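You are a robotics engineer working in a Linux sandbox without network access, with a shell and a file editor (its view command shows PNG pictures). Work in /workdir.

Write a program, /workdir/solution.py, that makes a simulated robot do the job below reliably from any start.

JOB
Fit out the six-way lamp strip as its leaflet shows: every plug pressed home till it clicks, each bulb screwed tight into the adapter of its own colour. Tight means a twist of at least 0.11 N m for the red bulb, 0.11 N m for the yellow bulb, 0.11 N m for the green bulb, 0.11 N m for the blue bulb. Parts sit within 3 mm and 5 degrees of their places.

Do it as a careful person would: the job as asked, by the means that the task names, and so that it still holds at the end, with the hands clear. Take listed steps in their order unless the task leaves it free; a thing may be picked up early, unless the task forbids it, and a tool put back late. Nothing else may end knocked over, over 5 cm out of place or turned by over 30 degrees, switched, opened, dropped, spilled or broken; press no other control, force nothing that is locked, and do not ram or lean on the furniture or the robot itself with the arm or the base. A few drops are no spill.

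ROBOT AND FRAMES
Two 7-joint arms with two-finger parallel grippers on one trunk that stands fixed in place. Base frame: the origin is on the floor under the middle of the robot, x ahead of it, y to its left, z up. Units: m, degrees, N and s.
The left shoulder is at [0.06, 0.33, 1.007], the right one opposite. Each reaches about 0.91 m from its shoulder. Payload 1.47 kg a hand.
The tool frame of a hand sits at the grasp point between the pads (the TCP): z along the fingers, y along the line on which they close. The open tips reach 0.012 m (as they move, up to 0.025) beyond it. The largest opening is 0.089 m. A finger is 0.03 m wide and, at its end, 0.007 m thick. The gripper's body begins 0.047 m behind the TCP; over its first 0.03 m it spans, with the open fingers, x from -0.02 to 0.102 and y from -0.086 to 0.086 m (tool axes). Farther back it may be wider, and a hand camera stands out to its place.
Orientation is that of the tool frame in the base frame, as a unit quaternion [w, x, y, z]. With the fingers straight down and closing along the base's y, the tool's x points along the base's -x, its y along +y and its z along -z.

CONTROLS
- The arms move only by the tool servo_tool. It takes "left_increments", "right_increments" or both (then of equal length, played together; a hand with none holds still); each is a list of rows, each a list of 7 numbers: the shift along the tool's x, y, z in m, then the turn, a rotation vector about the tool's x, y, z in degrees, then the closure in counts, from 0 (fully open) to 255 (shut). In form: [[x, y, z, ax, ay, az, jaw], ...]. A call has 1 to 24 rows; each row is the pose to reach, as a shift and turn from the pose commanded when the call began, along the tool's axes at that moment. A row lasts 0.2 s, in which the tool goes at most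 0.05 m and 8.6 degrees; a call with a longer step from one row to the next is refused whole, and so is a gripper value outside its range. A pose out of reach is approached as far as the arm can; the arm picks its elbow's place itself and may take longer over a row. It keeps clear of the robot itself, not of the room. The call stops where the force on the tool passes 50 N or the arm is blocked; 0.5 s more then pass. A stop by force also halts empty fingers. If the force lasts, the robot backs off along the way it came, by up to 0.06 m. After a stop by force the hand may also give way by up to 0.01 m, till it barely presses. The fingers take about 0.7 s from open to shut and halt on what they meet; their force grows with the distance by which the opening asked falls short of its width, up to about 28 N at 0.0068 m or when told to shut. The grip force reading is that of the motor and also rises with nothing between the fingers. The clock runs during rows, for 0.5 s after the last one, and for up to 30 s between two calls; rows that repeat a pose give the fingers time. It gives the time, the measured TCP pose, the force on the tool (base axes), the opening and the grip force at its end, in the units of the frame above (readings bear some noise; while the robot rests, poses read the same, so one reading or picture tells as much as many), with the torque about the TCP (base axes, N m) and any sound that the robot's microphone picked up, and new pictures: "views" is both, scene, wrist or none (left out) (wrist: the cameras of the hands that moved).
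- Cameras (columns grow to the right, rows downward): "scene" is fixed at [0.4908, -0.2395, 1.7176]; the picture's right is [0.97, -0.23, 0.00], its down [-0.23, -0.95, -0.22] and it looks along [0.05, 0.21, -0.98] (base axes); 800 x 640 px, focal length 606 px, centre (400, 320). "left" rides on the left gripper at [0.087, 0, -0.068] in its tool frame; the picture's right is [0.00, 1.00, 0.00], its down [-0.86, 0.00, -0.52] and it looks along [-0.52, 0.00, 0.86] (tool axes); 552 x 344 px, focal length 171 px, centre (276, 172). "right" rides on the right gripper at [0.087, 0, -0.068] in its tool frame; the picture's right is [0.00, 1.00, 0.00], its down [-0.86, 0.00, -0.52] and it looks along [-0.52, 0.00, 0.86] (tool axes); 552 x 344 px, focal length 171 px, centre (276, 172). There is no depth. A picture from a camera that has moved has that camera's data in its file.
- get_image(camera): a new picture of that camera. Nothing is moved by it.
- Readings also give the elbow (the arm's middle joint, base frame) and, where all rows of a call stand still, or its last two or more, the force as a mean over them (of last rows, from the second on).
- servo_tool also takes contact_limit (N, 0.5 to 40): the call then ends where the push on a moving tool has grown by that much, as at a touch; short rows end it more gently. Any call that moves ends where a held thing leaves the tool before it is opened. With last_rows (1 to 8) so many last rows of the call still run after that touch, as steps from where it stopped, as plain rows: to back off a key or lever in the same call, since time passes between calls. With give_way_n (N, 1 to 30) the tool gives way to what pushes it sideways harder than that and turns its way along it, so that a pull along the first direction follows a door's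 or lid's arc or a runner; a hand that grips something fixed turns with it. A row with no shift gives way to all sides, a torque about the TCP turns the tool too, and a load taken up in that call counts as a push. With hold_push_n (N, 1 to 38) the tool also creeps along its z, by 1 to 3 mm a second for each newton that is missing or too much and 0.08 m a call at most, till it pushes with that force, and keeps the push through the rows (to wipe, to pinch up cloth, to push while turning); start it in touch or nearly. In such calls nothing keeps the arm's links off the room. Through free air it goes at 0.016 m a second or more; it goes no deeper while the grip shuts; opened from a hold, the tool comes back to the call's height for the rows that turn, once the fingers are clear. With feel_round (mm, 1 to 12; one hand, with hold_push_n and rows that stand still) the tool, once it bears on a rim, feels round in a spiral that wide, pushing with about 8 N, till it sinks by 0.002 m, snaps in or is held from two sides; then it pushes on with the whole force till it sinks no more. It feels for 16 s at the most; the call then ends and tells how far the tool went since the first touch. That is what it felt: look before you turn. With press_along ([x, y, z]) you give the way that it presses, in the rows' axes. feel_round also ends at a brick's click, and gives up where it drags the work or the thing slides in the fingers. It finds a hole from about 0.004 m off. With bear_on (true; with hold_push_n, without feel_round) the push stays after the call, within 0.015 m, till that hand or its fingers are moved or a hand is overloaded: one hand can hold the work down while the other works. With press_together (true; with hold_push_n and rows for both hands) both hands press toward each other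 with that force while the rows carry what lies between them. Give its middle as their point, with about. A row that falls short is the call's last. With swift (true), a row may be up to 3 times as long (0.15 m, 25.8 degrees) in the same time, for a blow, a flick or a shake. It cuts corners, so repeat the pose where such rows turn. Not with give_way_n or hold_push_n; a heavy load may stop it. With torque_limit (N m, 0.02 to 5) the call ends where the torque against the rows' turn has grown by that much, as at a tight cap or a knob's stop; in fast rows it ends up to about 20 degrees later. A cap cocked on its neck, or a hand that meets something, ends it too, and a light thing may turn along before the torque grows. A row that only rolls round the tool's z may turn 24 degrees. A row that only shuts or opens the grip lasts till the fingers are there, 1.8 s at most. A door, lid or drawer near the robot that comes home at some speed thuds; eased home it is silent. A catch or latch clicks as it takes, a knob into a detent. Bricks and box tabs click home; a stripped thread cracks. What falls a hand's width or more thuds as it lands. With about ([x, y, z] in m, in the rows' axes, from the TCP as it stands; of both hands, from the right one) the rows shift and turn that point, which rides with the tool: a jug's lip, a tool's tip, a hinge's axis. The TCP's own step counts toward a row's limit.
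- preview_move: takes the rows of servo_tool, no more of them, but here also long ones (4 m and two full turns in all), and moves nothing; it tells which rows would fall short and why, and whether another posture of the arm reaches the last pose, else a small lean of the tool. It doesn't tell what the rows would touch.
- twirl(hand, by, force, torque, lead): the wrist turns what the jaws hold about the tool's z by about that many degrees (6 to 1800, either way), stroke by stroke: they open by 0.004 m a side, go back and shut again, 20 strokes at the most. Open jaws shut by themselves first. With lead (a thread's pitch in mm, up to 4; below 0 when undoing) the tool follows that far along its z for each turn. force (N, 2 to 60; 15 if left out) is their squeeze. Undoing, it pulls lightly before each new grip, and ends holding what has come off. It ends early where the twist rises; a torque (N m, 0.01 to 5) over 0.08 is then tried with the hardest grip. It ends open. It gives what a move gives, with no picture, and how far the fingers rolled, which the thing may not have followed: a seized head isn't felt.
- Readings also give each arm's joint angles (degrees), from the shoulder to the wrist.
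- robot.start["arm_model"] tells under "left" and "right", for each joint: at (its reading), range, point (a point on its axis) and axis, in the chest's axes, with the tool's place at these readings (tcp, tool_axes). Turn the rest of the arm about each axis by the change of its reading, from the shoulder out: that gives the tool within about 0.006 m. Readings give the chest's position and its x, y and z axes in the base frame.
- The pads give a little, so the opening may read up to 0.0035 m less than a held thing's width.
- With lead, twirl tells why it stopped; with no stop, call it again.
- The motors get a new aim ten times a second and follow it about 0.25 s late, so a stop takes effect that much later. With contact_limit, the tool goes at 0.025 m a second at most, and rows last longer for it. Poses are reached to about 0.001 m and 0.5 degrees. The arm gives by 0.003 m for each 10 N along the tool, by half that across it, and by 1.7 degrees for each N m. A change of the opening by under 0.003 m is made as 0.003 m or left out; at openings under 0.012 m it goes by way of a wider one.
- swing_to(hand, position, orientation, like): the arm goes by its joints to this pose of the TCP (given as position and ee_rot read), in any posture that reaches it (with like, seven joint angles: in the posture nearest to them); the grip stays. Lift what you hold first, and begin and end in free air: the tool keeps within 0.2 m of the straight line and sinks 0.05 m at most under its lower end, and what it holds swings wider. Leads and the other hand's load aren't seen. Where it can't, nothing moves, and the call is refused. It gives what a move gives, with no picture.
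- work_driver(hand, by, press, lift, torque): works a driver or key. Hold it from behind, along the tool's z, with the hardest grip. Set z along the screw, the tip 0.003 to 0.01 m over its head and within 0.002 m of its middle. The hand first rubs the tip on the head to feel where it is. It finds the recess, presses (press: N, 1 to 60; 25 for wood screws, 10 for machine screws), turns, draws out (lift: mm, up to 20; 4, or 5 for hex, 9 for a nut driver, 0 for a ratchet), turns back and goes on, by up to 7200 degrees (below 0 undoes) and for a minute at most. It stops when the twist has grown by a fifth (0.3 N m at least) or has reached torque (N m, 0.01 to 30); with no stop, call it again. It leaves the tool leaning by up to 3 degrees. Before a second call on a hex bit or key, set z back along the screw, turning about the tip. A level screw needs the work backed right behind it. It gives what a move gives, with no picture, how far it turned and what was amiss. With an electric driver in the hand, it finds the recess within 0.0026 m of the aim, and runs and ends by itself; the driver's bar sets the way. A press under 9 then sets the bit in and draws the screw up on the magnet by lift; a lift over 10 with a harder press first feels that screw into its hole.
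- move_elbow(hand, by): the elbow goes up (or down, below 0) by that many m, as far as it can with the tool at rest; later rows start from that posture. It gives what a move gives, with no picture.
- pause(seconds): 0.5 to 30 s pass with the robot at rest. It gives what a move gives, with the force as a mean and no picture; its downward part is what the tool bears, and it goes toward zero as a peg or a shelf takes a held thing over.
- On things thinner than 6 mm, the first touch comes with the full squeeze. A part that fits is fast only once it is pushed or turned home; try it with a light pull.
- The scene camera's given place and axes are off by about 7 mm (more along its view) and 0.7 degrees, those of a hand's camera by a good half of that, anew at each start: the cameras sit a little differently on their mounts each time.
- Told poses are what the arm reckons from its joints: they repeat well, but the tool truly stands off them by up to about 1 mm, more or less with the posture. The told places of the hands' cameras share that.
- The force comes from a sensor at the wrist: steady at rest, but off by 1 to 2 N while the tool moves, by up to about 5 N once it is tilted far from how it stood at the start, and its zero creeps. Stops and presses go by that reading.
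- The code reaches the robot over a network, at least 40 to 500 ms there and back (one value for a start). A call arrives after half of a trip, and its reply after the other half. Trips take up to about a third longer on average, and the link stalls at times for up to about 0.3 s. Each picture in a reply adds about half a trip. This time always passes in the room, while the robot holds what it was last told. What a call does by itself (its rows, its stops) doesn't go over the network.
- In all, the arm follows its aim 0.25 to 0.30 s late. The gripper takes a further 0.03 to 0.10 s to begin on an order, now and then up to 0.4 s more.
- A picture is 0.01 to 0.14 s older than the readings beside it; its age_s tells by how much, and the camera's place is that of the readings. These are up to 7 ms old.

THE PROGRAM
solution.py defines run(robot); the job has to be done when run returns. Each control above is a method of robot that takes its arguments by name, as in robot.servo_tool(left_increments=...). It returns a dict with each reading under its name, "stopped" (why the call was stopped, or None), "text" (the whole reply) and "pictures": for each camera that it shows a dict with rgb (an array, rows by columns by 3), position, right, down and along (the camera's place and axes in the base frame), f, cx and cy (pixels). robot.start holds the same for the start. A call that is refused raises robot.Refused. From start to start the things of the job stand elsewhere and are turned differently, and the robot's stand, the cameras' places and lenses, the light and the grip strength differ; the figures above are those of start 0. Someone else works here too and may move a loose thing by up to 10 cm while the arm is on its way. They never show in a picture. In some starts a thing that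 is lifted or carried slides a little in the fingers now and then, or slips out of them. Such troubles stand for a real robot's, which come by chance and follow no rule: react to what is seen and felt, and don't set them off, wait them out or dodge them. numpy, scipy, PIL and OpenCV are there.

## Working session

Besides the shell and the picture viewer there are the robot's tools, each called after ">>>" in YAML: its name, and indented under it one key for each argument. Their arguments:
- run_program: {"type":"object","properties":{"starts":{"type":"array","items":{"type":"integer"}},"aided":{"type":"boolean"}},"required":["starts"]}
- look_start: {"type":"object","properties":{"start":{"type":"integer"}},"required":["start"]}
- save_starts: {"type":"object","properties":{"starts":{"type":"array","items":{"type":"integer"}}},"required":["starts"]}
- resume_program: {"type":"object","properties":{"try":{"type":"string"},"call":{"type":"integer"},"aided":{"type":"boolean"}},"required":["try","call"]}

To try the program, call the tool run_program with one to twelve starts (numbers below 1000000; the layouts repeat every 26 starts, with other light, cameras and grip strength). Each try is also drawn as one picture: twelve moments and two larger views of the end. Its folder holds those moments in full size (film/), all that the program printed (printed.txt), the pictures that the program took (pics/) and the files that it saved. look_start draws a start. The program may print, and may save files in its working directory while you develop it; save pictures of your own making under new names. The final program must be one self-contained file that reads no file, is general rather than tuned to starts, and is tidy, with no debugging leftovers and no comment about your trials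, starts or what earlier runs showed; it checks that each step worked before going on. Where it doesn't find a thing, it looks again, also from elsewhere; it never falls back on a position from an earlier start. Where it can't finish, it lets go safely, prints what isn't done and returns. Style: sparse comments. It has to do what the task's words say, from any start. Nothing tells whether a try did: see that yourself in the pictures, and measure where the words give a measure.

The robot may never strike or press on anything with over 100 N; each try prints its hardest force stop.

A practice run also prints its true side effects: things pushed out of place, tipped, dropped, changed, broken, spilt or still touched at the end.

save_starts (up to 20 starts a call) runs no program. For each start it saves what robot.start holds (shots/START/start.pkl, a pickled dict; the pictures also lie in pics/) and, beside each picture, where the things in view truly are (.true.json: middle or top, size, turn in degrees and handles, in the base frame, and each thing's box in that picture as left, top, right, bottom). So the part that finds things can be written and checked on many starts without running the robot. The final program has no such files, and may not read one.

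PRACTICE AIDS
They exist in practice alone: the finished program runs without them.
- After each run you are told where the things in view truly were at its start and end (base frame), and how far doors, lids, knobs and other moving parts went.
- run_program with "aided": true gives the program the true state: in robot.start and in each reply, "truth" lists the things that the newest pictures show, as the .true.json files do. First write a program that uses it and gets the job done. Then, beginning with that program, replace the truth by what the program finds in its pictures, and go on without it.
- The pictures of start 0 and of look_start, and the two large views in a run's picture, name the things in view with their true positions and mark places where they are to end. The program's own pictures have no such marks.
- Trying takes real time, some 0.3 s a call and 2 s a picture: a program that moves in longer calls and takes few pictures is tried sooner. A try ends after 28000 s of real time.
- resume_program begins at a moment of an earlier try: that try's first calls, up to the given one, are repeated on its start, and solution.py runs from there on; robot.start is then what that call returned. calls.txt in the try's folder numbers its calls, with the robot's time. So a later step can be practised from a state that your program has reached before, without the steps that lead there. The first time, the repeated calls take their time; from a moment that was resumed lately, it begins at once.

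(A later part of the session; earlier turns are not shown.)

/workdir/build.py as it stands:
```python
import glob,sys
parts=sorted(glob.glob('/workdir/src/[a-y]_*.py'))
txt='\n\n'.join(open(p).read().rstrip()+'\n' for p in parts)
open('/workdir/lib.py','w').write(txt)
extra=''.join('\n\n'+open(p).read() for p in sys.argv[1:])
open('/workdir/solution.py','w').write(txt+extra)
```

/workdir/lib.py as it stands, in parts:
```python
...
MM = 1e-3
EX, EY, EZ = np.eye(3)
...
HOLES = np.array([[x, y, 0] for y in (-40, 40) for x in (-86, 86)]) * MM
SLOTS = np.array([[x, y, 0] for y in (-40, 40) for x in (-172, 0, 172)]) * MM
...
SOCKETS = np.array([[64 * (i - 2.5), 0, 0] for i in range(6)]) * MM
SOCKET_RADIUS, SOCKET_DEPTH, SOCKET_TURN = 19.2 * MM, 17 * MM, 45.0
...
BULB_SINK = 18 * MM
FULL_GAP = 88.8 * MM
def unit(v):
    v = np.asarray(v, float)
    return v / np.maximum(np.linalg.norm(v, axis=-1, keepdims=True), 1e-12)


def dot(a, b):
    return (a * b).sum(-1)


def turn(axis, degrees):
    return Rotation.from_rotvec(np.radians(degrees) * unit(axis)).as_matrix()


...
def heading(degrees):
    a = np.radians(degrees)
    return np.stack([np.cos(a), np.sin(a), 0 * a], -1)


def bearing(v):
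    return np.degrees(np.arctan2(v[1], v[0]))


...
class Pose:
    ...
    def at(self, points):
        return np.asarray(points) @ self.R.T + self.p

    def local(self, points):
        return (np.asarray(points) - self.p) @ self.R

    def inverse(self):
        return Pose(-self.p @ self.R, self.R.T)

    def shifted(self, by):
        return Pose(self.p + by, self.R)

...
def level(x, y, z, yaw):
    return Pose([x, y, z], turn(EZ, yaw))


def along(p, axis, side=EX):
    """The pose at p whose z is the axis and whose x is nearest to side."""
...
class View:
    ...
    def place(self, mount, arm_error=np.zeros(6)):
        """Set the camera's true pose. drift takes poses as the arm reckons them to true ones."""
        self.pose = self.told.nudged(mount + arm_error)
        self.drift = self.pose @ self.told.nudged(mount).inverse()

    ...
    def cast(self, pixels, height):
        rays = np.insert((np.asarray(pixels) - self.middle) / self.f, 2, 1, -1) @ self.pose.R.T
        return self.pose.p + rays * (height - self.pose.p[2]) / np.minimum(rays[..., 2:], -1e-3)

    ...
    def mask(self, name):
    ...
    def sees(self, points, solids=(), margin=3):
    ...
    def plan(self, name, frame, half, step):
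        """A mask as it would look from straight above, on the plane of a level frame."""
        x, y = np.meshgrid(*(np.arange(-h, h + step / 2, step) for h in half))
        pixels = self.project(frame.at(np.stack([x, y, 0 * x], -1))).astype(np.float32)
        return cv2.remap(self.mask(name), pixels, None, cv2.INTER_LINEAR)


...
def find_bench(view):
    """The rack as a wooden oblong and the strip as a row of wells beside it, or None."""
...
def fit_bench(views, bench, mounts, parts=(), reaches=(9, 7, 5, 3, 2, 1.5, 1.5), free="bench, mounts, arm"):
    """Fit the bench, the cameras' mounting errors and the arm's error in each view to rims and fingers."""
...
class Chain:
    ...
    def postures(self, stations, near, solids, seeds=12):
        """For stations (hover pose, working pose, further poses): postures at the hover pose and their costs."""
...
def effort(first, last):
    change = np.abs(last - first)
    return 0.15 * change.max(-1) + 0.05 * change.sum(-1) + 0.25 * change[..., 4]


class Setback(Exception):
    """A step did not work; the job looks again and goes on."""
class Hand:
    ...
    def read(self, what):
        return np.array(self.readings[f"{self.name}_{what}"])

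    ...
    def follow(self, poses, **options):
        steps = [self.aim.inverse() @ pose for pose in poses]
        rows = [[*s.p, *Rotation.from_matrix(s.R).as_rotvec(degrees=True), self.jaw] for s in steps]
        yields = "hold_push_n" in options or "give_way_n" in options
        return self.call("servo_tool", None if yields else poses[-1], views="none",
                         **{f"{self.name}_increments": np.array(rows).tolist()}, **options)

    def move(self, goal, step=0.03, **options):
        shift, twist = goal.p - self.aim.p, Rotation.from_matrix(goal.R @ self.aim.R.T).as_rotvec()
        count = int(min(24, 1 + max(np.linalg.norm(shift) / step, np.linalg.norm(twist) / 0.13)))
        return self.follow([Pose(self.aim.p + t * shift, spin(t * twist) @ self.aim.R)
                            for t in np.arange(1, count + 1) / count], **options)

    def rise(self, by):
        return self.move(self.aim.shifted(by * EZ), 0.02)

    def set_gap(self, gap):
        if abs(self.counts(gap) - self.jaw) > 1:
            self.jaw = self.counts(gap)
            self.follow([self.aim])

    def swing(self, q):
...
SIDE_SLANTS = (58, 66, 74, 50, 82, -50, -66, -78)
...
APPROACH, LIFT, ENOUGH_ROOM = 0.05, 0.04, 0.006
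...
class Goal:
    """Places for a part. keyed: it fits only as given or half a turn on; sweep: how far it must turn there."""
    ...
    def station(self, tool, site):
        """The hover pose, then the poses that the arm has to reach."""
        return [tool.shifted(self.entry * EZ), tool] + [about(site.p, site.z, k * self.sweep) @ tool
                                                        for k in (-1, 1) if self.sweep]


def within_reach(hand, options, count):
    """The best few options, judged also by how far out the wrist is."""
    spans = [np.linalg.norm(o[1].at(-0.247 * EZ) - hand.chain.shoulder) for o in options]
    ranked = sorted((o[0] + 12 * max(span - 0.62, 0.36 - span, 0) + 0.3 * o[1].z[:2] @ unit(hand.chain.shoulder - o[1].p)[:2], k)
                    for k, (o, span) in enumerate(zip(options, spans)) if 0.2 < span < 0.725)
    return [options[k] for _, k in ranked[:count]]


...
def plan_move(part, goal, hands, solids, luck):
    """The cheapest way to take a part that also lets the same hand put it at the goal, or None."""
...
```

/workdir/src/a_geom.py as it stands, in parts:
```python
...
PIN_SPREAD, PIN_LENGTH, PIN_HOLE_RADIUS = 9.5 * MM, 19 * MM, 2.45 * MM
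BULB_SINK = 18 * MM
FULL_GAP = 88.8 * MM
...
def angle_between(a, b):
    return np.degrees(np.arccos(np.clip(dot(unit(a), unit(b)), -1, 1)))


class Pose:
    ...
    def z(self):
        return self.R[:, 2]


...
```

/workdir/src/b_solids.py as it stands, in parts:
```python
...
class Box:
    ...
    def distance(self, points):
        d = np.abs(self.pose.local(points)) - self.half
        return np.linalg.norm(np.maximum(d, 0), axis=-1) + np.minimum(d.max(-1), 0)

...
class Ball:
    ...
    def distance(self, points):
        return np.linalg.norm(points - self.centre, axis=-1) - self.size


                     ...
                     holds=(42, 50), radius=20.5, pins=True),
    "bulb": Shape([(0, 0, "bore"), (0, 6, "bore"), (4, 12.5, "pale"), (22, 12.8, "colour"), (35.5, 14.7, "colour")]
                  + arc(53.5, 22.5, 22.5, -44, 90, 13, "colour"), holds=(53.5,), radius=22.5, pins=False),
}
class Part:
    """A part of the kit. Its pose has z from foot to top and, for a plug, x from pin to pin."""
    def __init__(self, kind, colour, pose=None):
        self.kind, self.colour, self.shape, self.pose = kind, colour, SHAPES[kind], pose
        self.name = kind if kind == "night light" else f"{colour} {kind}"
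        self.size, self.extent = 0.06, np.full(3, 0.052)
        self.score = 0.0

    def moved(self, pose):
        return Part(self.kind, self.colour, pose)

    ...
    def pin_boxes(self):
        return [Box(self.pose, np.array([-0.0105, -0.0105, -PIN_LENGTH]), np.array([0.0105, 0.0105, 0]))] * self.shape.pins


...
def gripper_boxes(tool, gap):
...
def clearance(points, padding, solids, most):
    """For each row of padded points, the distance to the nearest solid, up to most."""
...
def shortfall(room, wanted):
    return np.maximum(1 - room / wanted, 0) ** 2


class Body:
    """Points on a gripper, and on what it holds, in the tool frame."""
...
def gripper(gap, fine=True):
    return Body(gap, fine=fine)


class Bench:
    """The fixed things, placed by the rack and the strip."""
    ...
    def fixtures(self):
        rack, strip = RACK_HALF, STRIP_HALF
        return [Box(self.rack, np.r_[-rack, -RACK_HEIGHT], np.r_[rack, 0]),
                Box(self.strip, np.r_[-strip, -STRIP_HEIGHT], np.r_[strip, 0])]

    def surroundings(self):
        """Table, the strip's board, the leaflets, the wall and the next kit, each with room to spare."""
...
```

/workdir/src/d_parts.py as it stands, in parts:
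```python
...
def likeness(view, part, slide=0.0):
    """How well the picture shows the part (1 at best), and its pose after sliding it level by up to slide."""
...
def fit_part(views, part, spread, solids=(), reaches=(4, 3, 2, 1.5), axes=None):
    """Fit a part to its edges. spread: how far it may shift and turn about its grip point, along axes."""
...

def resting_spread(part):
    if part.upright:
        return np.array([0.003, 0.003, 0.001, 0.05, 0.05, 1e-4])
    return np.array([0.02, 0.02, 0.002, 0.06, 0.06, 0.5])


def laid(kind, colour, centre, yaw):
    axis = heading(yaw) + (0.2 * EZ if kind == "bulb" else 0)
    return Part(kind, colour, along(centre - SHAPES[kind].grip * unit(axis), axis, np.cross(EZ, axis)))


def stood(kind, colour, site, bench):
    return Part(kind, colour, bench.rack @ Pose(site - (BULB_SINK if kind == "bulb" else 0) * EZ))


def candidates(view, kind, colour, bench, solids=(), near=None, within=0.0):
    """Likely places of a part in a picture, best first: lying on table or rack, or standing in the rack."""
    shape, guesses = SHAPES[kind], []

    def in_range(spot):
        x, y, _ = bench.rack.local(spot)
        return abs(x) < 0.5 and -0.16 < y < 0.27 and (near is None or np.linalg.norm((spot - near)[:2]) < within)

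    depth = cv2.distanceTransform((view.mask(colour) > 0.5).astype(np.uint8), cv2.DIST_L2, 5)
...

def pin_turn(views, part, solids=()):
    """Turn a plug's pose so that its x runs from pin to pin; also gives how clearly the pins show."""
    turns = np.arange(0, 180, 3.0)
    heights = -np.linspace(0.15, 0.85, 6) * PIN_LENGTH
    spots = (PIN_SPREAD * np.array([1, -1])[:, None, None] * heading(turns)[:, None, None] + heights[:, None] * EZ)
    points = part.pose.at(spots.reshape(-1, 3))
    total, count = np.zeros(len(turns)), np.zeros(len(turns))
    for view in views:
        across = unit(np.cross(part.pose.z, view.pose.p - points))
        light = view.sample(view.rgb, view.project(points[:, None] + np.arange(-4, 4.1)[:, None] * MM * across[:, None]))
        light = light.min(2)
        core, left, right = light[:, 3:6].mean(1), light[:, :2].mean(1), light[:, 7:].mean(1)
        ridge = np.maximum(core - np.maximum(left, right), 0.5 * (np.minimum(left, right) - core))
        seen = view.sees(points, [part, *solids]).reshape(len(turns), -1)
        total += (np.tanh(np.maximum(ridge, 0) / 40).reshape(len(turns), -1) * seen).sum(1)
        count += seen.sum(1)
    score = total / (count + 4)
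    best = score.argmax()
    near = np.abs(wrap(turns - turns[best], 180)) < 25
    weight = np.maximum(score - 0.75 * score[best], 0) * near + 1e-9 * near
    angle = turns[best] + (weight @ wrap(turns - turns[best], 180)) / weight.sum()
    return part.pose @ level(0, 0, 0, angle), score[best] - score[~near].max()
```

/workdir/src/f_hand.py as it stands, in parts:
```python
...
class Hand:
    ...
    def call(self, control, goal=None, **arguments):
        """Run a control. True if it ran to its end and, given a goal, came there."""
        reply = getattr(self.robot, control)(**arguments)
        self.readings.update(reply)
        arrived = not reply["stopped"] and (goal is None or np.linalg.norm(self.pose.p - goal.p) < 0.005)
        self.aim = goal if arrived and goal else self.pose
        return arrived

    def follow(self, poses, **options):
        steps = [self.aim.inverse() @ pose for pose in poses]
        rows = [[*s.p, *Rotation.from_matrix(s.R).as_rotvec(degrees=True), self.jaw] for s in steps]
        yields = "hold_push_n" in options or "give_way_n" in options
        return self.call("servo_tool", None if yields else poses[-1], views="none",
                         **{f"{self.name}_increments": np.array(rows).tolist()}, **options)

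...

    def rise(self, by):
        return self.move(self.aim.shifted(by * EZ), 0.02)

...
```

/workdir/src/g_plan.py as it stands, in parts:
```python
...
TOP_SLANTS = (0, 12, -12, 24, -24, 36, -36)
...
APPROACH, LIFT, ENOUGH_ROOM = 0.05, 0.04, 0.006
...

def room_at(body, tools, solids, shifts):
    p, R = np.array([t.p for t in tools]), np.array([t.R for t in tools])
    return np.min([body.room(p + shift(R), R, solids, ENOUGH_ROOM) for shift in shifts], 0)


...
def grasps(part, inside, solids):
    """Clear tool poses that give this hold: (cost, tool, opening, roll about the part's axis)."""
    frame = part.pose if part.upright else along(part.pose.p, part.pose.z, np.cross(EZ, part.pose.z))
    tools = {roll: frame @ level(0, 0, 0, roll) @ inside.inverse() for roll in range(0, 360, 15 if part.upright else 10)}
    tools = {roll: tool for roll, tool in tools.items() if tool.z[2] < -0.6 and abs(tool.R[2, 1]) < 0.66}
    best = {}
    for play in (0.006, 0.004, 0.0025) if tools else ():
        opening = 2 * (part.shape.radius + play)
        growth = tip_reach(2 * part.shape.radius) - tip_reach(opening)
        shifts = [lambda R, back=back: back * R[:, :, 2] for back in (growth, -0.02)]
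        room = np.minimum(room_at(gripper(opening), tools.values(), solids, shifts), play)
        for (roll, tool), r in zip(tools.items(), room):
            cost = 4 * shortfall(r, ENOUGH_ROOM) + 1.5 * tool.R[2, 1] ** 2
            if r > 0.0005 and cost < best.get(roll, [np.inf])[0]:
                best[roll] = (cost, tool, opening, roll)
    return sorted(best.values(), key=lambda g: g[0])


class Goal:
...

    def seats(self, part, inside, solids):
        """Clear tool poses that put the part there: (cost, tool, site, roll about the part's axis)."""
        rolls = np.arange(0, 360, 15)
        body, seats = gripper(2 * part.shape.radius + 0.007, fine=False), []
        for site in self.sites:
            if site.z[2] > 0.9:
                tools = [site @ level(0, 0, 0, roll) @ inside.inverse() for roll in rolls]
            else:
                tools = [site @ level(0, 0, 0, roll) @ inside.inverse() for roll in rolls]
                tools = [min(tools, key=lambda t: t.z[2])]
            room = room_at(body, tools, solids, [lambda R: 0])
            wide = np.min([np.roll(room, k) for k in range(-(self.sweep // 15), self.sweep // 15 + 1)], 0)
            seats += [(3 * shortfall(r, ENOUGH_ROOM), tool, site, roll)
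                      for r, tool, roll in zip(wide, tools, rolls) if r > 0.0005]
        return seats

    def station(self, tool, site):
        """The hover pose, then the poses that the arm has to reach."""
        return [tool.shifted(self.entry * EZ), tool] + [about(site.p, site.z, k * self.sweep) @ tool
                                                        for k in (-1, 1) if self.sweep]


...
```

View /workdir/tmp/a.png

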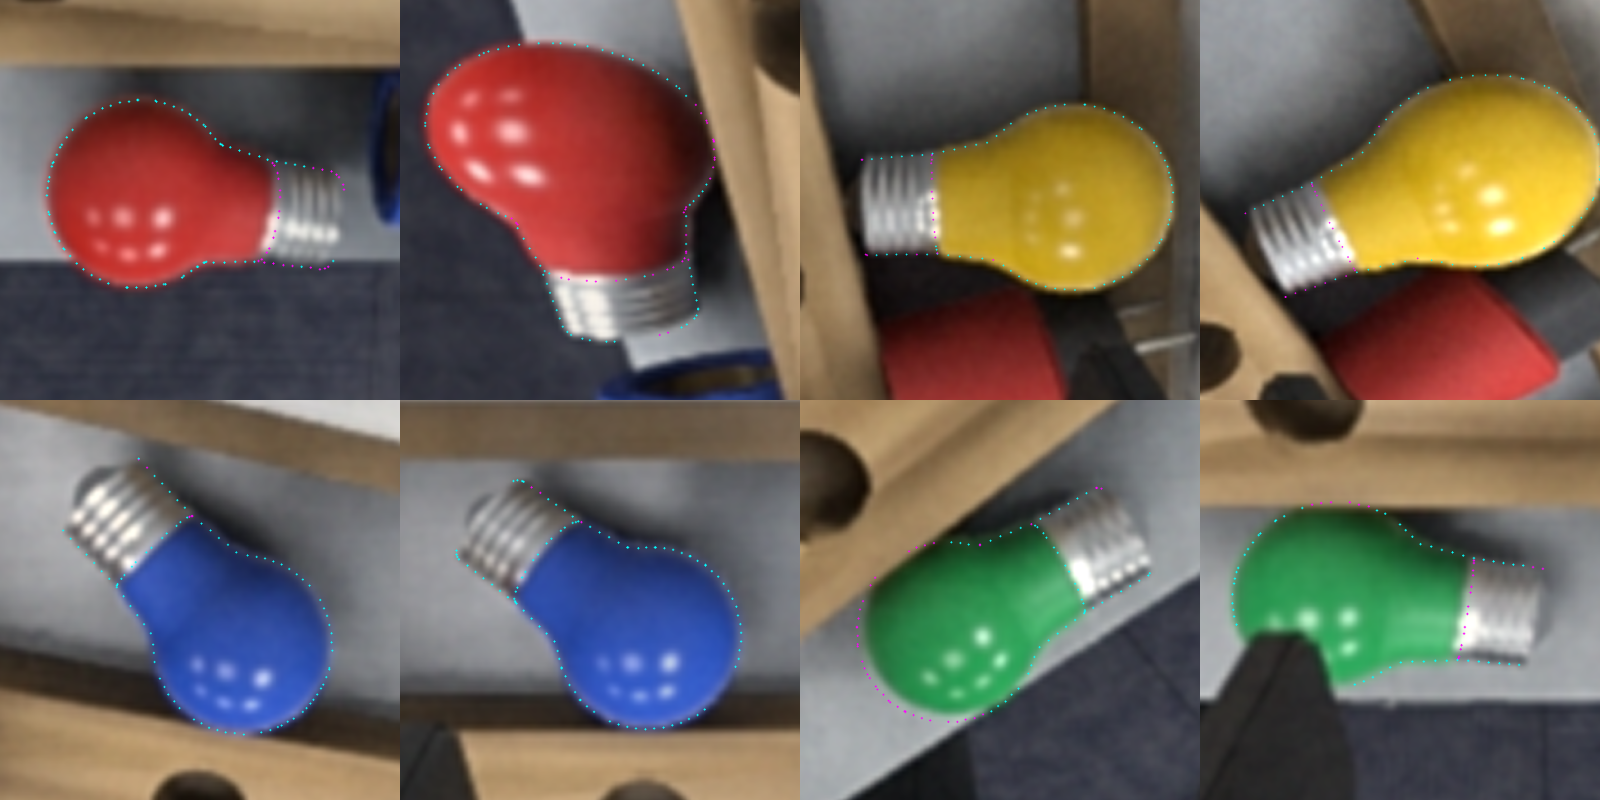

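```bash
cd /workdir && python3 - <<'EOF'
s=open('/workdir/src/b_solids.py').read()
s=s.replace('''(4, 12.5, "pale"), (22, 12.8, "colour"), (35.5, 14.7, "colour")]''','''(4.8, 12.3, "pale"), (23, 12.8, "colour"), (36.5, 15.2, "colour")]''').replace('22.5, 22.5, -44, 90, 13','22.2, 22.2, -42, 90, 13')
open('/workdir/src/b_solids.py','w').write(s)
s=open('/workdir/src/d_parts.py').read()
i=s.index('def stood('); j=s.index('def pin_turn')
s=s[:i]+'''def candidates(view, part, bench, solids, sites, near=None):
    """Likely places of a part in a picture, best first: lying on table, rack or strip, or standing at a site."""
    shape, guesses, solids = part.shape, [], [*bench.fixtures(), *solids]

    def possible(spot):
        x, y, _ = bench.rack.local(spot)
        return (abs(x) < 0.42 and -0.16 < y < 0.27 and (near is None or np.linalg.norm((spot - near)[:2]) < 0.05)
                and min(s.distance(spot) for s in solids) > 0.006)

    depth = cv2.distanceTransform((view.mask(part.colour) > 0.5).astype(np.uint8), cv2.DIST_L2, 5)
    for _ in range(14):
        _, inner, _, pixel = cv2.minMaxLoc(depth)
        scale = view.f / max(view.pose.local(view.cast(pixel, bench.table + shape.radius))[2], 0.02)
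        cv2.circle(depth, pixel, int(min(max(1.6 * inner, 0.028 * scale), 200)), 0, -1)
        if inner < 2 or inner / scale < (0.003 if part.colour == "lilac" else 0.011):
            continue
        for floor, holder in ((bench.table, None), (bench.rack.p[2], solids[0]), (bench.strip.p[2], solids[1])):
            spot = view.cast(pixel, floor + shape.radius)
            if (possible(spot) and (not holder or holder.distance(spot) < shape.radius + MM)
                    and view.sees(spot[None] + shape.radius * EZ, solids)[0]):
                back = 0.015 if part.kind == "night light" else 0
                tries = [likeness(view, laid(part, spot - back * heading(yaw), yaw), 0.014) for yaw in range(0, 360, 15)]
                scores = np.array([t[0] for t in tries])
                peaks = (scores >= np.roll(scores, 1)) & (scores > np.roll(scores, -1))
                guesses += [tries[i] for i in np.flatnonzero(peaks & (scores > max(0.3, scores.max() - 0.2)))]
    guesses += [likeness(view, part.moved(site), 0.002) for site in sites if possible(site.at(shape.grip * EZ))]
    found = []
    for score, pose in sorted(guesses, key=lambda g: -g[0])[:8]:
        if score > 0.3:
            found.append(refine([view], part.moved(pose), solids))
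    return sorted(found, key=lambda p: -p.score)


def refine(views, part, solids):
    """Fit a resting part to several pictures and judge how well they bear it out."""
    spread = [0.004, 0.004, 0.001, 0.03, 0.03, 1e-4] if part.upright else [0.02, 0.02, 0.002, 0.05, 0.05, 0.5]
    part = fit_part(views, part, spread, solids)
    looks = [likeness(view, part)[0] for view in views if in_sight(view, part, solids) > 0.5]
    part.score = 0.65 * np.mean(looks or [0.3]) + 0.35 * part.score
    return part


def in_sight(view, part, solids):
    """The share of the part's coloured side that nothing hides from the camera."""
    rings = part.shape.ring_paint == "colour"
    points, normals = (a[rings][:, ::4].reshape(-1, 3) for a in (part.shape.points, part.shape.normals))
    facing = dot(normals, part.pose.local(view.pose.p) - points) > 0
    return view.sees(part.pose.at(points[facing]), solids).sum() / max(facing.sum(), 1)


'''+s[j:]
i=s.index('def resting_spread'); j=s.index('def candidates')
s=s[:i]+'''def laid(part, centre, yaw):
    axis = unit(heading(yaw) + (0.21 * EZ if part.kind == "bulb" else 0))
    return part.moved(along(centre - part.shape.grip * axis, axis, np.cross(EZ, axis)))


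'''+s[j:]
open('/workdir/src/d_parts.py','w').write(s)
EOF
cat > src/h_cell.py <<'EOF'
# ---------------------------------------------------------------- looking and moving about

DOWN = np.diag([-1.0, 1, -1])


class Cell:
    """The robot, and what it knows of the bench and the parts."""

    def __init__(self, robot, parts):
        self.robot, self.parts = robot, parts
        self.readings = dict(robot.start)
        self.hands = [Hand(robot, name, self.readings) for name in ("left", "right")]
        self.mounts = {camera: np.zeros(6) for camera in ("left", "right", "scene")}
        self.bench, self.fitted = None, []
        self.views, self.gauge_views = [], []
        self.random = np.random.default_rng(0)

    def others(self, part=None):
        return [p for p in self.parts if p.pose and p is not part]

    def scenery(self, part=None):
        return self.bench.fixtures() + self.others(part)

    def obstacles(self, part=None):
        columns = [Box(Pose(hand.chain.shoulder), np.array([-0.07, -0.07, -0.27]), np.array([0.07, 0.07, -0.08]))
                   for hand in self.hands]
        if not self.bench:
            return columns
        pins = [box for p in self.others(part) if not p.upright for box in p.pin_boxes()]
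        return self.scenery(part) + pins + self.bench.surroundings() + columns

    def go(self, hand, posture):
        for other in self.hands:
            if other is not hand and not other.parked and self.bench:
                self.park(other)
        body = Body(hand.gap, hand.load)
        route = hand.chain.route(hand.q, posture, body, self.obstacles(), keep_low=bool(hand.load))
        if route is None:
            raise Setback("no clear way for the arm")
        for hop in route:
            if not hand.swing(hop):
                raise Setback("the arm did not get through")

    def go_to_any(self, hand, poses, costs=0.0, then=None):
        poses = list(poses)
        q, cost = hand.chain.postures([(pose, pose) for pose in poses], hand.q, self.obstacles())
        cost += effort(hand.q, q) + np.reshape(costs, (-1, 1)) + (0 if then is None else effort(q, then))
        for k in np.argsort(cost, axis=None)[:5]:
            if np.isfinite(cost.flat[k]):
                try:
                    return self.go(hand, q.reshape(-1, 7)[k])
                except Setback:
                    continue
        raise Setback("out of the arm's reach")

    def park(self, hand):
        if not hand.parked:
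            side = np.sign(hand.chain.shoulder[1])
            spot = hand.chain.shoulder + 0.33 * heading(88 * side) + 0.09 * EZ
            hand.parked = True
            self.go_to_any(hand, [Pose(spot, turn(EZ, 88 * side + by) @ DOWN) for by in range(-120, 121, 60)])
            hand.parked = True

    def aim_camera(self, hand, target, spots, then=None):
        """Bring the hand's camera to one of the spots, with the target in view above the fingers."""
        sight = hand.lens.R @ unit([0, -0.25, 1])
        held = along(hand.lens.p, sight).inverse()
        poses = [along(spot, target - spot) @ level(0, 0, 0, roll) @ held for spot in spots for roll in range(0, 360, 30)]
        room = Body(hand.gap).room([p.p for p in poses], [p.R for p in poses], self.obstacles(), 0.02)
        clear = np.flatnonzero(room > 0.012)
        if not len(clear):
            raise Setback("no room for the camera")
        self.go_to_any(hand, [poses[k] for k in clear], 0.25 * (clear // 12), then)

    def look(self, hand):
        view = hand.look(self.mounts[hand.name])
        held = [hand.load.moved(view.tool @ hand.load.pose)] if hand.load else []
        fit_bench([view], self.bench, self.mounts, self.others() + held, reaches=(4, 3, 2, 1.5, 1.5), free="arm")
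        if view.matches < 15:
            view.place(self.mounts[hand.name])
        self.views = self.views[-3:] + [view]
        return view

    def overview(self):
        for hand in self.hands:
            self.park(hand)
        return View(self.robot.get_image(camera="scene")["pictures"]["scene"], "scene", self.mounts["scene"])

    def set_up(self):
        for hand in self.hands:
            hand.jaw = 0.0
            hand.rise(max(hand.chain.shoulder[2] + 0.08 - hand.pose.p[2], 0))
        for _ in range(3):
            scene = self.overview()
            bench = find_bench(scene)
            if bench:
                break
        else:
            raise Setback("the rack and the strip are not in sight")
        self.bench, self.gauge_views = bench, [scene]
        self.gauge(min(self.hands, key=lambda hand: np.linalg.norm(hand.chain.shoulder - bench.rack.p)))
        self.recognise(self.gauge_views, self.parts)

    def gauge(self, hand):
        """Fit the bench and the cameras' mounts to pictures of the bench between the wide open fingers."""
        if any(view.camera == hand.name for view in self.gauge_views):
            return
        hand.set_gap(FULL_GAP)
        views = []
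        for x in sorted((-0.1, 0.1), key=lambda x: np.linalg.norm(self.bench.rack.at([x, 0, 0]) - hand.pose.p)):
            target = self.bench.rack.at([x, 0.07, 0])
            inward = unit((hand.chain.shoulder - target) * [1, 1, 0])
            self.aim_camera(hand, target, [target + 0.24 * EZ + back * inward for back in (0.02, 0.08, 0.14)])
            views.append(hand.look(self.mounts[hand.name]))
        starts, fits = [self.bench], []
        if len(self.gauge_views) == 1:
            ray = unit(self.gauge_views[0].pose.p - self.bench.rack.p)
            starts = [Bench(self.bench.rack.shifted(by * ray), self.bench.strip.shifted(by * ray))
                      for by in (0, -0.015, 0.015, -0.03, 0.03)]
        for start in starts:
            fit = fit_bench(views, start, self.mounts, self.others(), reaches=(9, 7, 5, 3, 2, 1.5))
            fits.append((sum(view.matches for view in views), fit))
        matches, (bench, mounts) = max(fits, key=lambda f: f[0])
        if matches < 100:
            raise Setback("the hand's camera does not make out the bench")
        self.gauge_views += views
        fit_bench(self.gauge_views[:1], bench, mounts, free="mounts", reaches=(14, 10, 7, 5, 3, 2))
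        self.bench, self.mounts = fit_bench(self.gauge_views, bench, mounts, self.others(), reaches=(14, 9, 6, 4, 3, 2, 1.5, 1.5))
        self.views = views

    def sites(self, part):
        """Where a part can stand."""
        rack, strip = self.bench.rack, self.bench.strip
        if part.shape.pins:
            return ([rack @ Pose(p) for p in (*HOLES, *SLOTS)]
                    + [strip @ level(*(p - depth * EZ), SOCKET_TURN) for p in SOCKETS for depth in (-0.002, SOCKET_DEPTH)])
        return ([rack @ Pose(p - BULB_SINK * EZ) for p in HOLES]
                + [p.pose @ Pose(BULB_SEAT * EZ) for p in self.fitted if p.kind == "adapter"])

    def recognise(self, views, wanted):
        """Place the wanted parts by these pictures, the surest first, no two in one spot."""
        settled = [p for p in self.others() if p not in wanted]
        solids, options = self.bench.fixtures() + settled, {}
        for part in wanted:
            if part.name not in options:
                found = [c for view in views for c in candidates(view, part, self.bench, settled, self.sites(part))[:4]]
                options[part.name] = found if len(views) == 1 else [refine(views, c, solids) for c in found]
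        before = {part: part.pose for part in wanted}
        for part in wanted:
            part.pose = None
        for found in sorted((c for found in options.values() for c in found), key=lambda c: -c.score):
            free = [p for p in wanted if p.name == found.name and not p.pose]
            if free and found.score > 0.45 and all(np.linalg.norm(p.centre - found.centre) > 0.033 for p in self.others()):
                part = min(free, key=lambda p: np.linalg.norm(before[p].p - found.pose.p) if before[p] else 1)
                old, part.pose = before[part], found.pose
                if old and np.linalg.norm(old.p - found.pose.p) < 0.006 and old.z @ found.pose.z > 0.98:
                    part.pose = along(found.pose.p, found.pose.z, old.R[:, 0])

    def survey(self):
        """Find all loose parts anew: from above, and those still missing with the hands' cameras."""
        self.views = []
        self.recognise([self.overview()], [p for p in self.parts if p not in self.fitted])
        for x, y in ((-0.18, 0.0), (0.18, 0.0), (0.15, 0.2), (-0.15, 0.2)):
            missing = [p for p in self.parts if not p.pose]
            target = self.bench.rack.at([x, y, 0])
            hand = min(self.hands, key=lambda hand: np.linalg.norm(hand.chain.shoulder - target))
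            if missing:
                self.gauge(hand)
                inward = unit((hand.chain.shoulder - target) * [1, 1, 0])
                self.aim_camera(hand, target, [target + 0.24 * EZ + back * inward for back in (0.02, 0.08, 0.14)])
                self.recognise([self.look(hand)], missing)

    def review(self, part):
        """Refit the part and its neighbours to the latest pictures; raise if one of them has gone."""
        for p in self.others():
            if p in self.fitted or np.linalg.norm(p.centre - part.centre) > 0.15:
                continue
            solids = self.scenery(p)
            if in_sight(self.views[-1], p, solids) > (0.4 if p is part else 0.8):
                found = refine(self.views, p, solids)
                if likeness(self.views[-1], found)[0] < 0.15:
                    raise Setback(f"the {p.name} is not where it was")
                p.pose = found.pose

    def inspect(self, hand, part, then):
        """Look closely at a lying part from both sides, which also shows how its pins are turned."""
        target = part.pose.at((0.015 if part.shape.pins else 0.04) * EZ)
        side, footward = unit(np.cross(EZ, part.pose.z)), -unit(part.pose.z * [1, 1, 0])
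        inward = unit((hand.chain.shoulder - target) * [1, 1, 0])
        self.views = []
        for sign in sorted((-1, 1), key=lambda s: -s * side @ (hand.pose.p - target)):
            ways = [EZ + 0.35 * sign * side + 0.35 * part.shape.pins * footward + lean * inward for lean in (0, 0.3, 0.6)]
            spots = [target + far * unit(way) for way in ways for far in (0.14, 0.18)]
            self.aim_camera(hand, target, sorted(spots, key=lambda s: self.hidden(s, part)), then)
            self.look(hand)
        self.review(part)
        if part.shape.pins:
            part.pose = pin_turn(self.views, part, self.scenery(part))[0]

    def hidden(self, eye, part):
        line = np.linspace(part.pose.at(part.shape.foot / 2 * EZ), eye, 20)
        return clearance(line, 0, self.scenery(part), 0.005) < 0.002
EOF
cat > src/i_handling.py <<'EOF'
# ---------------------------------------------------------------- handling

def hole_goal(cell, part, slants=SIDE_SLANTS):
    sites = [cell.bench.rack @ Pose(p - (0 if part.shape.pins else BULB_SINK) * EZ) for p in HOLES]
    free = [s for s in sites if clearance(s.p + np.outer([0.02, 0.045], EZ), 0.026, cell.others(part), 0.01) > 0]
    return Goal(free, slants, entry=0.03)


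def rest_goal(cell, part):
    """Places to lay a part down along the middle of the rack."""
    sites = [laid(part, cell.bench.rack.at([x, 0, part.shape.radius]), bearing(cell.bench.rack.R[:, 0]) + yaw)
             for x in (-0.14, -0.07, 0, 0.07, 0.14) for yaw in (0, 180)]
    axis = np.outer([-0.015, 0.02, 0.055], EZ)
    return Goal([s.pose for s in sites if clearance(s.pose.at(axis), 0.032, cell.others(part), 0.01) > 0],
                ANY_SLANTS, entry=0.025)


def plan_for(cell, part, goal, hands=None):
    return plan_move(part, goal, hands or cell.hands, cell.obstacles(part), lambda: cell.random.uniform(0, part.tries))


def pick(cell, plan):
    hand, part = plan.hand, plan.part
    planned = part.moved(part.pose)
    hand.set_gap(plan.opening)
    cell.go(hand, plan.posture)
    view = cell.look(hand)
    cell.review(part)
    swivel = Rotation.align_vectors([part.pose.z], [planned.pose.z])[0].as_matrix()
    tool = Pose(part.centre + swivel @ (plan.tool.p - planned.centre), swivel @ plan.tool.R)
    if np.linalg.norm(tool.p - plan.tool.p) > 0.012:
        raise Setback(f"the {part.name} has moved")
    aim = view.drift.inverse() @ tool
    hand.follow([aim @ Pose(-back * EZ) for back in np.linspace(APPROACH - 0.004, 0, 11)] + [aim], contact_limit=6)
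    if np.linalg.norm(hand.pose.p - aim.p) < 0.004:
        hand.set_gap(0)
    if hand.jaw < 255 or not holding(hand, part):
        hand.set_gap(plan.opening)
        hand.move(hand.aim @ Pose(-APPROACH * EZ), 0.01)
        raise Setback(f"the fingers did not get hold of the {part.name}")
    hand.load = part.moved(centred(part, (view.drift @ hand.pose).inverse() @ part.pose))
    part.pose, cell.views = None, []
    if not hand.rise(LIFT) or not holding(hand, part):
        raise Setback(f"the {part.name} slipped from the fingers")


def holding(hand, part):
    return -0.006 < hand.gap - 2 * part.shape.radius < 0.003


def centred(part, pose):
    """The pose in the tool frame once the jaws have drawn the part to their middle."""
    centre = pose.at(part.shape.grip * EZ) * [1, 0, 1]
    axis = unit(centre - pose.p if part.kind == "bulb" else pose.z * [1, 0, 1])
    return along(centre - part.shape.grip * axis, axis, pose.R[:, 0])


def check_load(cell, hand):
    """Measure how the part sits in the hand. Gives the view."""
    view, load = cell.look(hand), hand.load
    tool = view.drift @ view.tool
    wobble = 0.03 if load.kind == "bulb" else 0.004
    seen = fit_part([view], load.moved(tool @ load.pose), [0.004, 0.0003, 0.004, wobble, 0.05, wobble],
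                    reaches=(9, 6, 4, 3, 2, 1.5), axes=tool.R)
    if not holding(hand, load):
        raise Setback(f"the {load.name} slipped from the fingers")
    if seen.score > 0.35:
        load.pose = tool.inverse() @ seen.pose
    return view


def carry(cell, hand, goal):
    """Bring the load above one of the goal's sites. Gives the site, turned as the load will be, and the view."""
    check_load(cell, hand)
    solids = cell.obstacles()
    seats = [s for s in goal.seats(hand.load, hand.load.pose, solids) if not goal.keyed or s[3] % 180 == 0]
    seats = within_reach(hand, seats, 30)
    if seats:
        q, cost = hand.chain.postures([goal.station(*s[1:3]) for s in seats], hand.q, solids)
        cost += effort(hand.q, q) + np.array([[s[0] + np.linalg.norm(s[1].p - hand.pose.p)] for s in seats])
        for i, k in zip(*np.unravel_index(np.argsort(cost, axis=None)[:4], cost.shape)):
            if np.isfinite(cost[i, k]) and hand.chain.route(hand.q, q[i, k], Body(hand.gap, hand.load), solids, True) is not None:
                cell.go(hand, q[i, k])
                return seats[i][1] @ hand.load.pose if False else seats[i][1] @ Pose(np.zeros(3)), seats[i][2], check_load(cell, hand)
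    raise Setback(f"no way to bring the {hand.load.name} to its place")
EOF
```

```text
(no output)
```

```bash
cd /workdir && python3 - <<'EOF'
s=open('/workdir/src/g_plan.py').read()
i=s.index('    def seats('); j=s.index('    def station')
s=s[:i]+'''    def seats(self, part, inside, solids):
        """Clear tool poses that put the part there: (cost, tool, the part's pose, its roll)."""
        body, seats = gripper(2 * part.shape.radius + 0.007, fine=False), []
        for site in self.sites:
            ways = [(site @ level(0, 0, 0, roll), roll) for roll in range(0, 360, 15)]
            ways = [(pose @ inside.inverse(), pose, roll) for pose, roll in ways]
            if site.z[2] < 0.9:
                ways = [min(ways, key=lambda w: w[0].z[2])]
            room = room_at(body, [w[0] for w in ways], solids, [0])
            room = np.min([np.roll(room, k) for k in range(-(self.sweep // 15), self.sweep // 15 + 1)], 0)
            seats += [(3 * shortfall(r, ENOUGH_ROOM), *way) for r, way in zip(room, ways) if r > 0.0005]
        return seats

'''+s[j:]
s=s.replace('''def room_at(body, tools, solids, shifts):
    p, R = np.array([t.p for t in tools]), np.array([t.R for t in tools])
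    return np.min([body.room(p + shift(R), R, solids, ENOUGH_ROOM) for shift in shifts], 0)
''','''def room_at(body, tools, solids, advances):
    p, R = np.array([t.p for t in tools]), np.array([t.R for t in tools])
    return np.min([body.room(p + by * R[:, :, 2], R, solids, ENOUGH_ROOM) for by in advances], 0)
''')
s=s.replace('''        shifts = [lambda R, back=back: back * R[:, :, 2] for back in (growth, -0.02)]
        room = np.minimum(room_at(gripper(opening), tools.values(), solids, shifts), play)
''','''        room = np.minimum(room_at(gripper(opening), tools.values(), solids, (growth, -0.02)), play)
''')
open('/workdir/src/g_plan.py','w').write(s)
s=open('/workdir/src/i_handling.py').read()
s=s.replace('''                return seats[i][1] @ hand.load.pose if False else seats[i][1] @ Pose(np.zeros(3)), seats[i][2], check_load(cell, hand)''','''                return seats[i][2], check_load(cell, hand).drift''')
s=s.replace('''Gives the site, turned as the load will be, and the view."""''','''Gives its pose at the site, and the arm's drift there."""''')
s+='''

def lower(hand, seat, gently_at, last=-0.004):
    """Go down to the seat until something is felt, slowly near the given heights. Gives the height left."""
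    height, poses = (hand.aim.p - seat.p)[2], []
    while height > last and len(poses) < 24:
        above = min([height - h - 0.0035 for h in gently_at if h - 0.004 < height] + [1])
        height -= np.clip(above, 0.0012, 0.005)
        poses.append(seat.shifted(height * EZ))
    hand.follow(poses, contact_limit=3)
    return (hand.pose.p - seat.p)[2]


def let_go(cell, hand, pose):
    part = next(p for p in cell.parts if p.name == hand.load.name and not p.pose)
    hand.set_gap(2 * part.shape.radius + 0.007)
    part.pose, hand.load, cell.views = pose, None, []
    hand.rise(part.shape.top - part.shape.grip + 0.028)


def lay_down(cell, hand, goal):
    pose, drift = carry(cell, hand, goal)
    lower(hand, drift.inverse() @ pose @ hand.load.pose.inverse(), [0], -0.006)
    let_go(cell, hand, pose)


def feel_in(hand, seat, rim, probes):
    """Lower the load's foot past a rim, trying beside the seat if it is caught. Gives the shift that worked."""
    for shift in probes:
        if lower(hand, seat.shifted(shift), [rim, 0]) < rim - 0.007:
            return shift
        hand.move(hand.aim.shifted(0.004 * EZ))
    raise Setback(f"the {hand.load.name} does not go in")


def stand_up(cell, hand, goal):
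    pose, drift = carry(cell, hand, goal)
    seat = drift.inverse() @ pose @ hand.load.pose.inverse()
    if hand.load.shape.pins:
        probes = [(0, 0), (2.3, 0), (-2.3, 0), (4.6, 0), (-4.6, 0), (1, 5), (-1, -5), (-1.5, 5), (1.5, -5)]
        feel_in(hand, seat, PIN_LENGTH, np.c_[probes, np.zeros(len(probes))] * MM @ pose.R.T)
    else:
        out = bearing(seat.z)
        feel_in(hand, seat, BULB_SINK, [0 * EZ] + [r * MM * heading(out + a) for r in (2.5, 5) for a in (0, 180, 90, 270)])
    let_go(cell, hand, pose)


def plug_in(cell, hand, goal):
    pose, drift = carry(cell, hand, goal)
    home, load = drift.inverse() @ pose, hand.load
    press = {"press_along": (-load.pose.z).tolist()}

    def height():
        return (hand.pose @ load.pose).p[2] - home.p[2]

    for shift, span in ((0, 16), (1.8, 30), (-1.8, 30)):
        seat = home @ level(shift * MM, 0, 0, span) @ load.pose.inverse()
        hand.move(seat.shifted((PIN_LENGTH + 0.004) * EZ))
        floor = lower(hand, seat, [PIN_LENGTH, PIN_LENGTH - 0.004], PIN_LENGTH - 0.007)
        if floor > PIN_LENGTH - 0.0035:
            hand.twist(np.linspace(0, 2 * span, min(span + 2, 24)), hold_push_n=5, torque_limit=0.06, give_way_n=2, **press)
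            if height() > floor - 0.003 and hand.readings["stopped"]:
                hand.twist([0, 0], hold_push_n=7, feel_round=3, **press)
        if height() < max(floor - 0.003, PIN_LENGTH - 0.0035):
            break
        hand.rise(0.003)
    else:
        load.pose = load.pose @ level(0, 0, 0, 60)
        raise Setback(f"the pins of the {load.name} do not find their holes")
    for force in (26, 34):
        hand.twist([0] * 8, hold_push_n=force, give_way_n=3, **press)
        if hand.heard("snap"):
            break
    clicked = hand.heard("snap")
    let_go(cell, hand, pose)
    return clicked
'''
open('/workdir/src/i_handling.py','w').write(s)
s=open('/workdir/src/f_hand.py').read()
s=s.replace('''    def rise(self, by):''','''    def twist(self, angles, lead=0.0, **options):
        """Turn the load clockwise about its own axis, sinking by lead for each turn."""
        down = -self.load.pose.z
        rows = [[*(down * lead * a / 360), *(down * a), self.jaw] for a in angles]
        return self.call("servo_tool", views="none", about=self.load.centre.tolist(),
                         **{f"{self.name}_increments": np.array(rows).tolist()}, **options)

    def heard(self, sound):
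        return any(line.startswith("heard") and sound in line for line in self.readings["text"].splitlines())

    def rise(self, by):''')
s=s.replace('''        yields = "hold_push_n" in options or "give_way_n" in options
        return self.call("servo_tool", None if yields else poses[-1], views="none",
''','''        return self.call("servo_tool", poses[-1], views="none",
''')
open('/workdir/src/f_hand.py','w').write(s)
s=open('/workdir/src/b_solids.py').read()
s=s.replace('        self.score = 0.0\n','        self.score, self.tries = 0.0, 0\n')
open('/workdir/src/b_solids.py','w').write(s)
s=open('/workdir/src/a_geom.py').read()
s=s.replace('BULB_SINK = 18 * MM','BULB_SINK, BULB_SEAT = 23 * MM, 39 * MM')
open('/workdir/src/a_geom.py','w').write(s)
EOF
cat > src/j_job.py <<'EOF'
# ---------------------------------------------------------------- the job

# The leaflet's steps: kind, colour and the sockets (from the left) that the part may go in.
LEAFLET = [[("night light", "lilac", (1, 4))] * 2,
           [("adapter", "red", (0,)), ("adapter", "yellow", (2,)), ("adapter", "green", (3,)), ("adapter", "blue", (5,))],
           [("bulb", "red", (0,))], [("bulb", "yellow", (2,))], [("bulb", "green", (3,))], [("bulb", "blue", (5,))]]
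MOST_SETBACKS = 6


def socket_goal(cell, part):
    homes = [cell.bench.strip @ level(*(SOCKETS[k] - SOCKET_DEPTH * EZ), SOCKET_TURN) for k in part.sockets]
    free = [h for h in homes if all(np.linalg.norm(h.p - p.pose.p) > 0.02 for p in cell.fitted)]
    return Goal(free, TOP_SLANTS, entry=0.042, keyed=True, sweep=30)


def next_move(cell, parts):
    """The plan and the action that bring one of the parts on."""
    for part in parts:
        if part.upright and (plan := plan_for(cell, part, socket_goal(cell, part))):
            return plan, plug_in
    for goal, action in ((hole_goal, stand_up), (rest_goal, lay_down)):
        plans = [plan for part in parts if not part.upright and (plan := plan_for(cell, part, goal(cell, part)))]
        if plans:
            return min(plans, key=lambda plan: plan.cost), action
    raise Setback("no way to take the part")


def advance(cell, parts):
    plan, action = next_move(cell, parts)
    hand, part = plan.hand, plan.part
    cell.gauge(hand)
    if not part.upright:
        cell.inspect(hand, part, plan.posture)
    plan, action = next_move(cell, [part])
    cell.gauge(plan.hand)
    pick(cell, plan)
    if action(cell, plan.hand, plan.goal):
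        cell.fitted.append(part)


def recover(cell):
    for hand in cell.hands:
        if hand.load and holding(hand, hand.load):
            lay_down(cell, hand, rest_goal(cell, hand.load))
        hand.load = None
    cell.survey()


def kit():
    steps = [[Part(kind, colour) for kind, colour, _ in step] for step in LEAFLET]
    for step, entries in zip(steps, LEAFLET):
        for part, (_, _, sockets) in zip(step, entries):
            part.sockets = sockets
    return steps


def work(cell, steps):
    for step in steps:
        setbacks = 0
        while (pending := [p for p in step if p not in cell.fitted]) and setbacks < MOST_SETBACKS:
            try:
                if not any(p.pose for p in pending):
                    raise Setback("part not found")
                advance(cell, [p for p in pending if p.pose])
            except Setback as setback:
                print(setback)
                setbacks += 1
                recover(cell)


def run(robot):
    steps = kit()
    cell = Cell(robot, sum(steps, []))
    cell.set_up()
    work(cell, steps)
EOF
cat > exp/dev.py <<'EOF'
import pickle,time,os
np.set_printoptions(precision=1,suppress=True,linewidth=250)
class Proxy:
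    def __init__(s,r,n=0): s.r=r; s.n=n; s.start=r.start; s.Refused=r.Refused; s.t=0; s.truth=None; s.log=open('log.txt','w'); s.pics=open('pics.pkl','wb')
    def __getattr__(s,k):
        def f(**a):
            try: o=getattr(s.r,k)(**a)
            except s.r.Refused as e: say('REFUSED',k,e); raise
            s.n+=1
            if k=='get_image': s.truth=o.get('truth'); s.pic=o['pictures'][a['camera']]; return o
            s.t=o['t']; h=a.get('hand') or [x for x in a if 'incr' in x][0].split('_')[0]
            ex=[l[:170] for l in o['text'].split('\n') if not l.startswith(('t:','left','right','chest'))]
            opt={x:v for x,v in a.items() if x in('contact_limit','hold_push_n','torque_limit','feel_round','swift')}
            print('    ',s.n,o['t'],h[0],k[:5],len(a.get(h+'_increments',[])),*opt.items(),np.array(o[h+'_position'])*1e3,'g',round(o[h+'_finger_gap']*1e3,1),'F',o[h+'_force'],'T',o[h+'_wrist_torque'],np.rint(o[h+'_joint angles']).astype(int) if k=='swing_to' else '',*ex,file=s.log,flush=True)
            return o
        return f
PX=None
def say(*a):
    if PX: print(PX.n,round(PX.t),*a,file=PX.log,flush=True)
def tname(p): return 'dome night light' if p.kind=='night light' else f'{p.colour} bulb'+' adapter'*(p.kind=='adapter')
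def err(p,pose=None):
    pose=pose or p.pose; m=pose.at(EZ*(p.shape.top+p.shape.foot)/2); T=[t for t in (PX.truth or []) if t['name']==tname(p)]
    s=f'{p.name} {m*1e3} tilt {angle_between(pose.z,EZ):.0f}'
    if not T: return s
    t=min(T,key=lambda t:np.linalg.norm(m-t['centre']))
    return s+f' ERR {(m-t["centre"])*1e3} tilt {t["tilt"]} yaw {t["yaw"]} pins {bearing(pose.R[:,0]):.0f}/{np.degrees(np.arcsin(pose.R[2,0])):.0f}'
def hook(owner,name,before=None,after=None):
    f=getattr(owner,name) if owner else globals()[name]
    def g(*a,**k):
        if before: before(*a,**k)
        t=time.process_time()
        try: r=f(*a,**k)
        except Setback as e:
            if not hasattr(e,'told'): e.told=1; say('SETBACK',e)
            raise
        if after: after(r,time.process_time()-t,*a,**k)
        return r
    setattr(owner,name,g) if owner else globals().__setitem__(name,g)
def state(c): return dict(bench=c.bench,mounts=c.mounts,parts=[(p.pose,p.tries,p in c.fitted) for p in c.parts],gauged=[v.camera for v in c.gauge_views],hands=[(h.aim,h.jaw,h.load and (h.load.kind,h.load.colour,h.load.pose),h.parked,h.lens) for h in c.hands])
def plain(x):
    if isinstance(x,Pose): return {'P':(x.p,x.R)}
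    if isinstance(x,Bench): return {'B':(plain(x.rack),plain(x.strip))}
    if isinstance(x,dict): return {k:plain(v) for k,v in x.items()}
    if isinstance(x,(list,tuple)): return [plain(v) for v in x]
    return x
def unplain(x):
    if isinstance(x,dict): return Pose(*x['P']) if 'P' in x else Bench(*map(unplain,x['B'])) if 'B' in x else {k:unplain(v) for k,v in x.items()}
    return [unplain(v) for v in x] if isinstance(x,list) else x
def keep(c,v): pickle.dump(dict(n=PX.n,pic=PX.pic,cam=v.camera,gap=v.gap,truth=PX.truth,state=plain(state(c))),PX.pics); PX.pics.flush()
def checkpoint(c,*a,**k):
    pickle.dump((plain(state(c)),c.readings|{'pictures':{}},[{k:plain(x) for k,x in v.__dict__.items() if k not in('screens','masks')}|{'rgb':v.rgb.astype(np.float16)} for v in c.gauge_views] if not os.path.exists('g%d'%len(c.gauge_views)) else None),open(f'cp{PX.n}.pkl','wb')); open('g%d'%len(c.gauge_views),'a').write(f'{PX.n} '); say('== checkpoint')
def restore(c,folder,n):
    st,rd,gv=pickle.load(open(f'{folder}/cp{n}.pkl','rb')); st=unplain(st)
    gv=gv or pickle.load(open(f'{folder}/cp%s.pkl'%open(f'{folder}/g%d'%len(st['gauged'])).read().split()[0],'rb'))[2]
    c.bench,c.mounts=st['bench'],st['mounts']; c.readings.update(rd)
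    for d in gv:
        v=View.__new__(View); v.__dict__.update(unplain(d)); v.rgb=v.rgb.astype(np.float32); v.masks={}; v.screens=gripper_boxes(v.tool,v.gap) if v.tool else []; c.gauge_views.append(v)
    for p,(pose,tries,f) in zip(c.parts,st['parts']):
        p.pose,p.tries=pose,tries
        if f: c.fitted.append(p)
    for h,(aim,jaw,load,parked,lens) in zip(c.hands,st['hands']): h.aim,h.jaw,h.load,h.parked,h.lens=aim,jaw,load and Part(*load),parked,lens
def slant(pl): z=pl.tool.R.T@pl.part.pose.z; return round(np.degrees(np.arctan2(z[0],-z[2])))
def install():
    hook(Cell,'look',after=lambda v,t,c,h:(keep(c,v),say(' look',v.matches,'drift',(v.drift.at(v.tool.at([0,0,.06]))-v.tool.at([0,0,.06]))*1e3)))
    hook(Cell,'overview',after=lambda v,t,c:keep(c,v))
    hook(Cell,'gauge',after=lambda r,t,c,h:t>.05 and say('gauge',h.name,c.bench.rack.p*1e3,round(bearing(c.bench.rack.R[:,0]),2),c.bench.rack.local(c.bench.strip.p)*1e3,c.mounts[h.name]*1e3,[v.matches for v in c.gauge_views],f'{t:.1f}s'))
    hook(Cell,'recognise',after=lambda r,t,c,v,w:[say('  found',err(p) if p.pose else p.name+' MISSING') for p in w]+[say(f'  {t:.1f}s')])
    hook(Cell,'review',after=lambda r,t,c,p:say(' review',err(p)))
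    hook(Cell,'inspect',after=lambda r,t,c,h,p,q:say(' inspect',err(p)))
    hook(Cell,'go'); hook(Cell,'survey')
    hook(None,'next_move',after=lambda r,t,c,p:say('plan',r[1].__name__,r[0].part.name,r[0].hand.name,'cost %.2f'%r[0].cost,'slant',slant(r[0]),'roll %.0f'%np.degrees(np.arcsin(r[0].tool.R[2,1])),'open %.0f'%(r[0].opening*1e3),f'{t:.1f}s'))
    hook(None,'check_load',after=lambda v,t,c,h:say(' load',h.load.centre*1e3,h.load.pose.z*57.3,err(h.load,v.drift@v.tool@h.load.pose)))
    hook(None,'lower',after=lambda r,t,*a:say(' lower -> %.1f'%(r*1e3)))
    hook(None,'advance',before=checkpoint)
real_run=run
def run(robot):
    global PX
    install()
    if RESUME:
        robot.start['pictures']=pickle.load(open('/workdir/shots/0/start.pkl','rb'))['pictures']
        st,rd,_=pickle.load(open('/workdir/runs/%s/cp%d.pkl'%RESUME,'rb')); robot.start.update({k:v for k,v in rd.items() if k not in robot.start})
        PX=Proxy(robot,RESUME[1]); steps=kit(); cell=Cell(PX,sum(steps,[])); restore(cell,'/workdir/runs/'+RESUME[0],RESUME[1]); ONWARD(cell,steps)
    else:
        PX=Proxy(robot); FROM_START(PX)
RESUME=None; FROM_START=real_run; ONWARD=work
EOF
cat > exp/e7.py <<'EOF'
def FROM_START(r):
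    steps=kit(); cell=Cell(r,sum(steps,[])); cell.set_up(); checkpoint(cell)
EOF
python3 build.py exp/dev.py exp/e7.py; python3 -m pyflakes solution.py 2>/dev/null | head; python3 -c "import solution"
```

```text
(no output)
```

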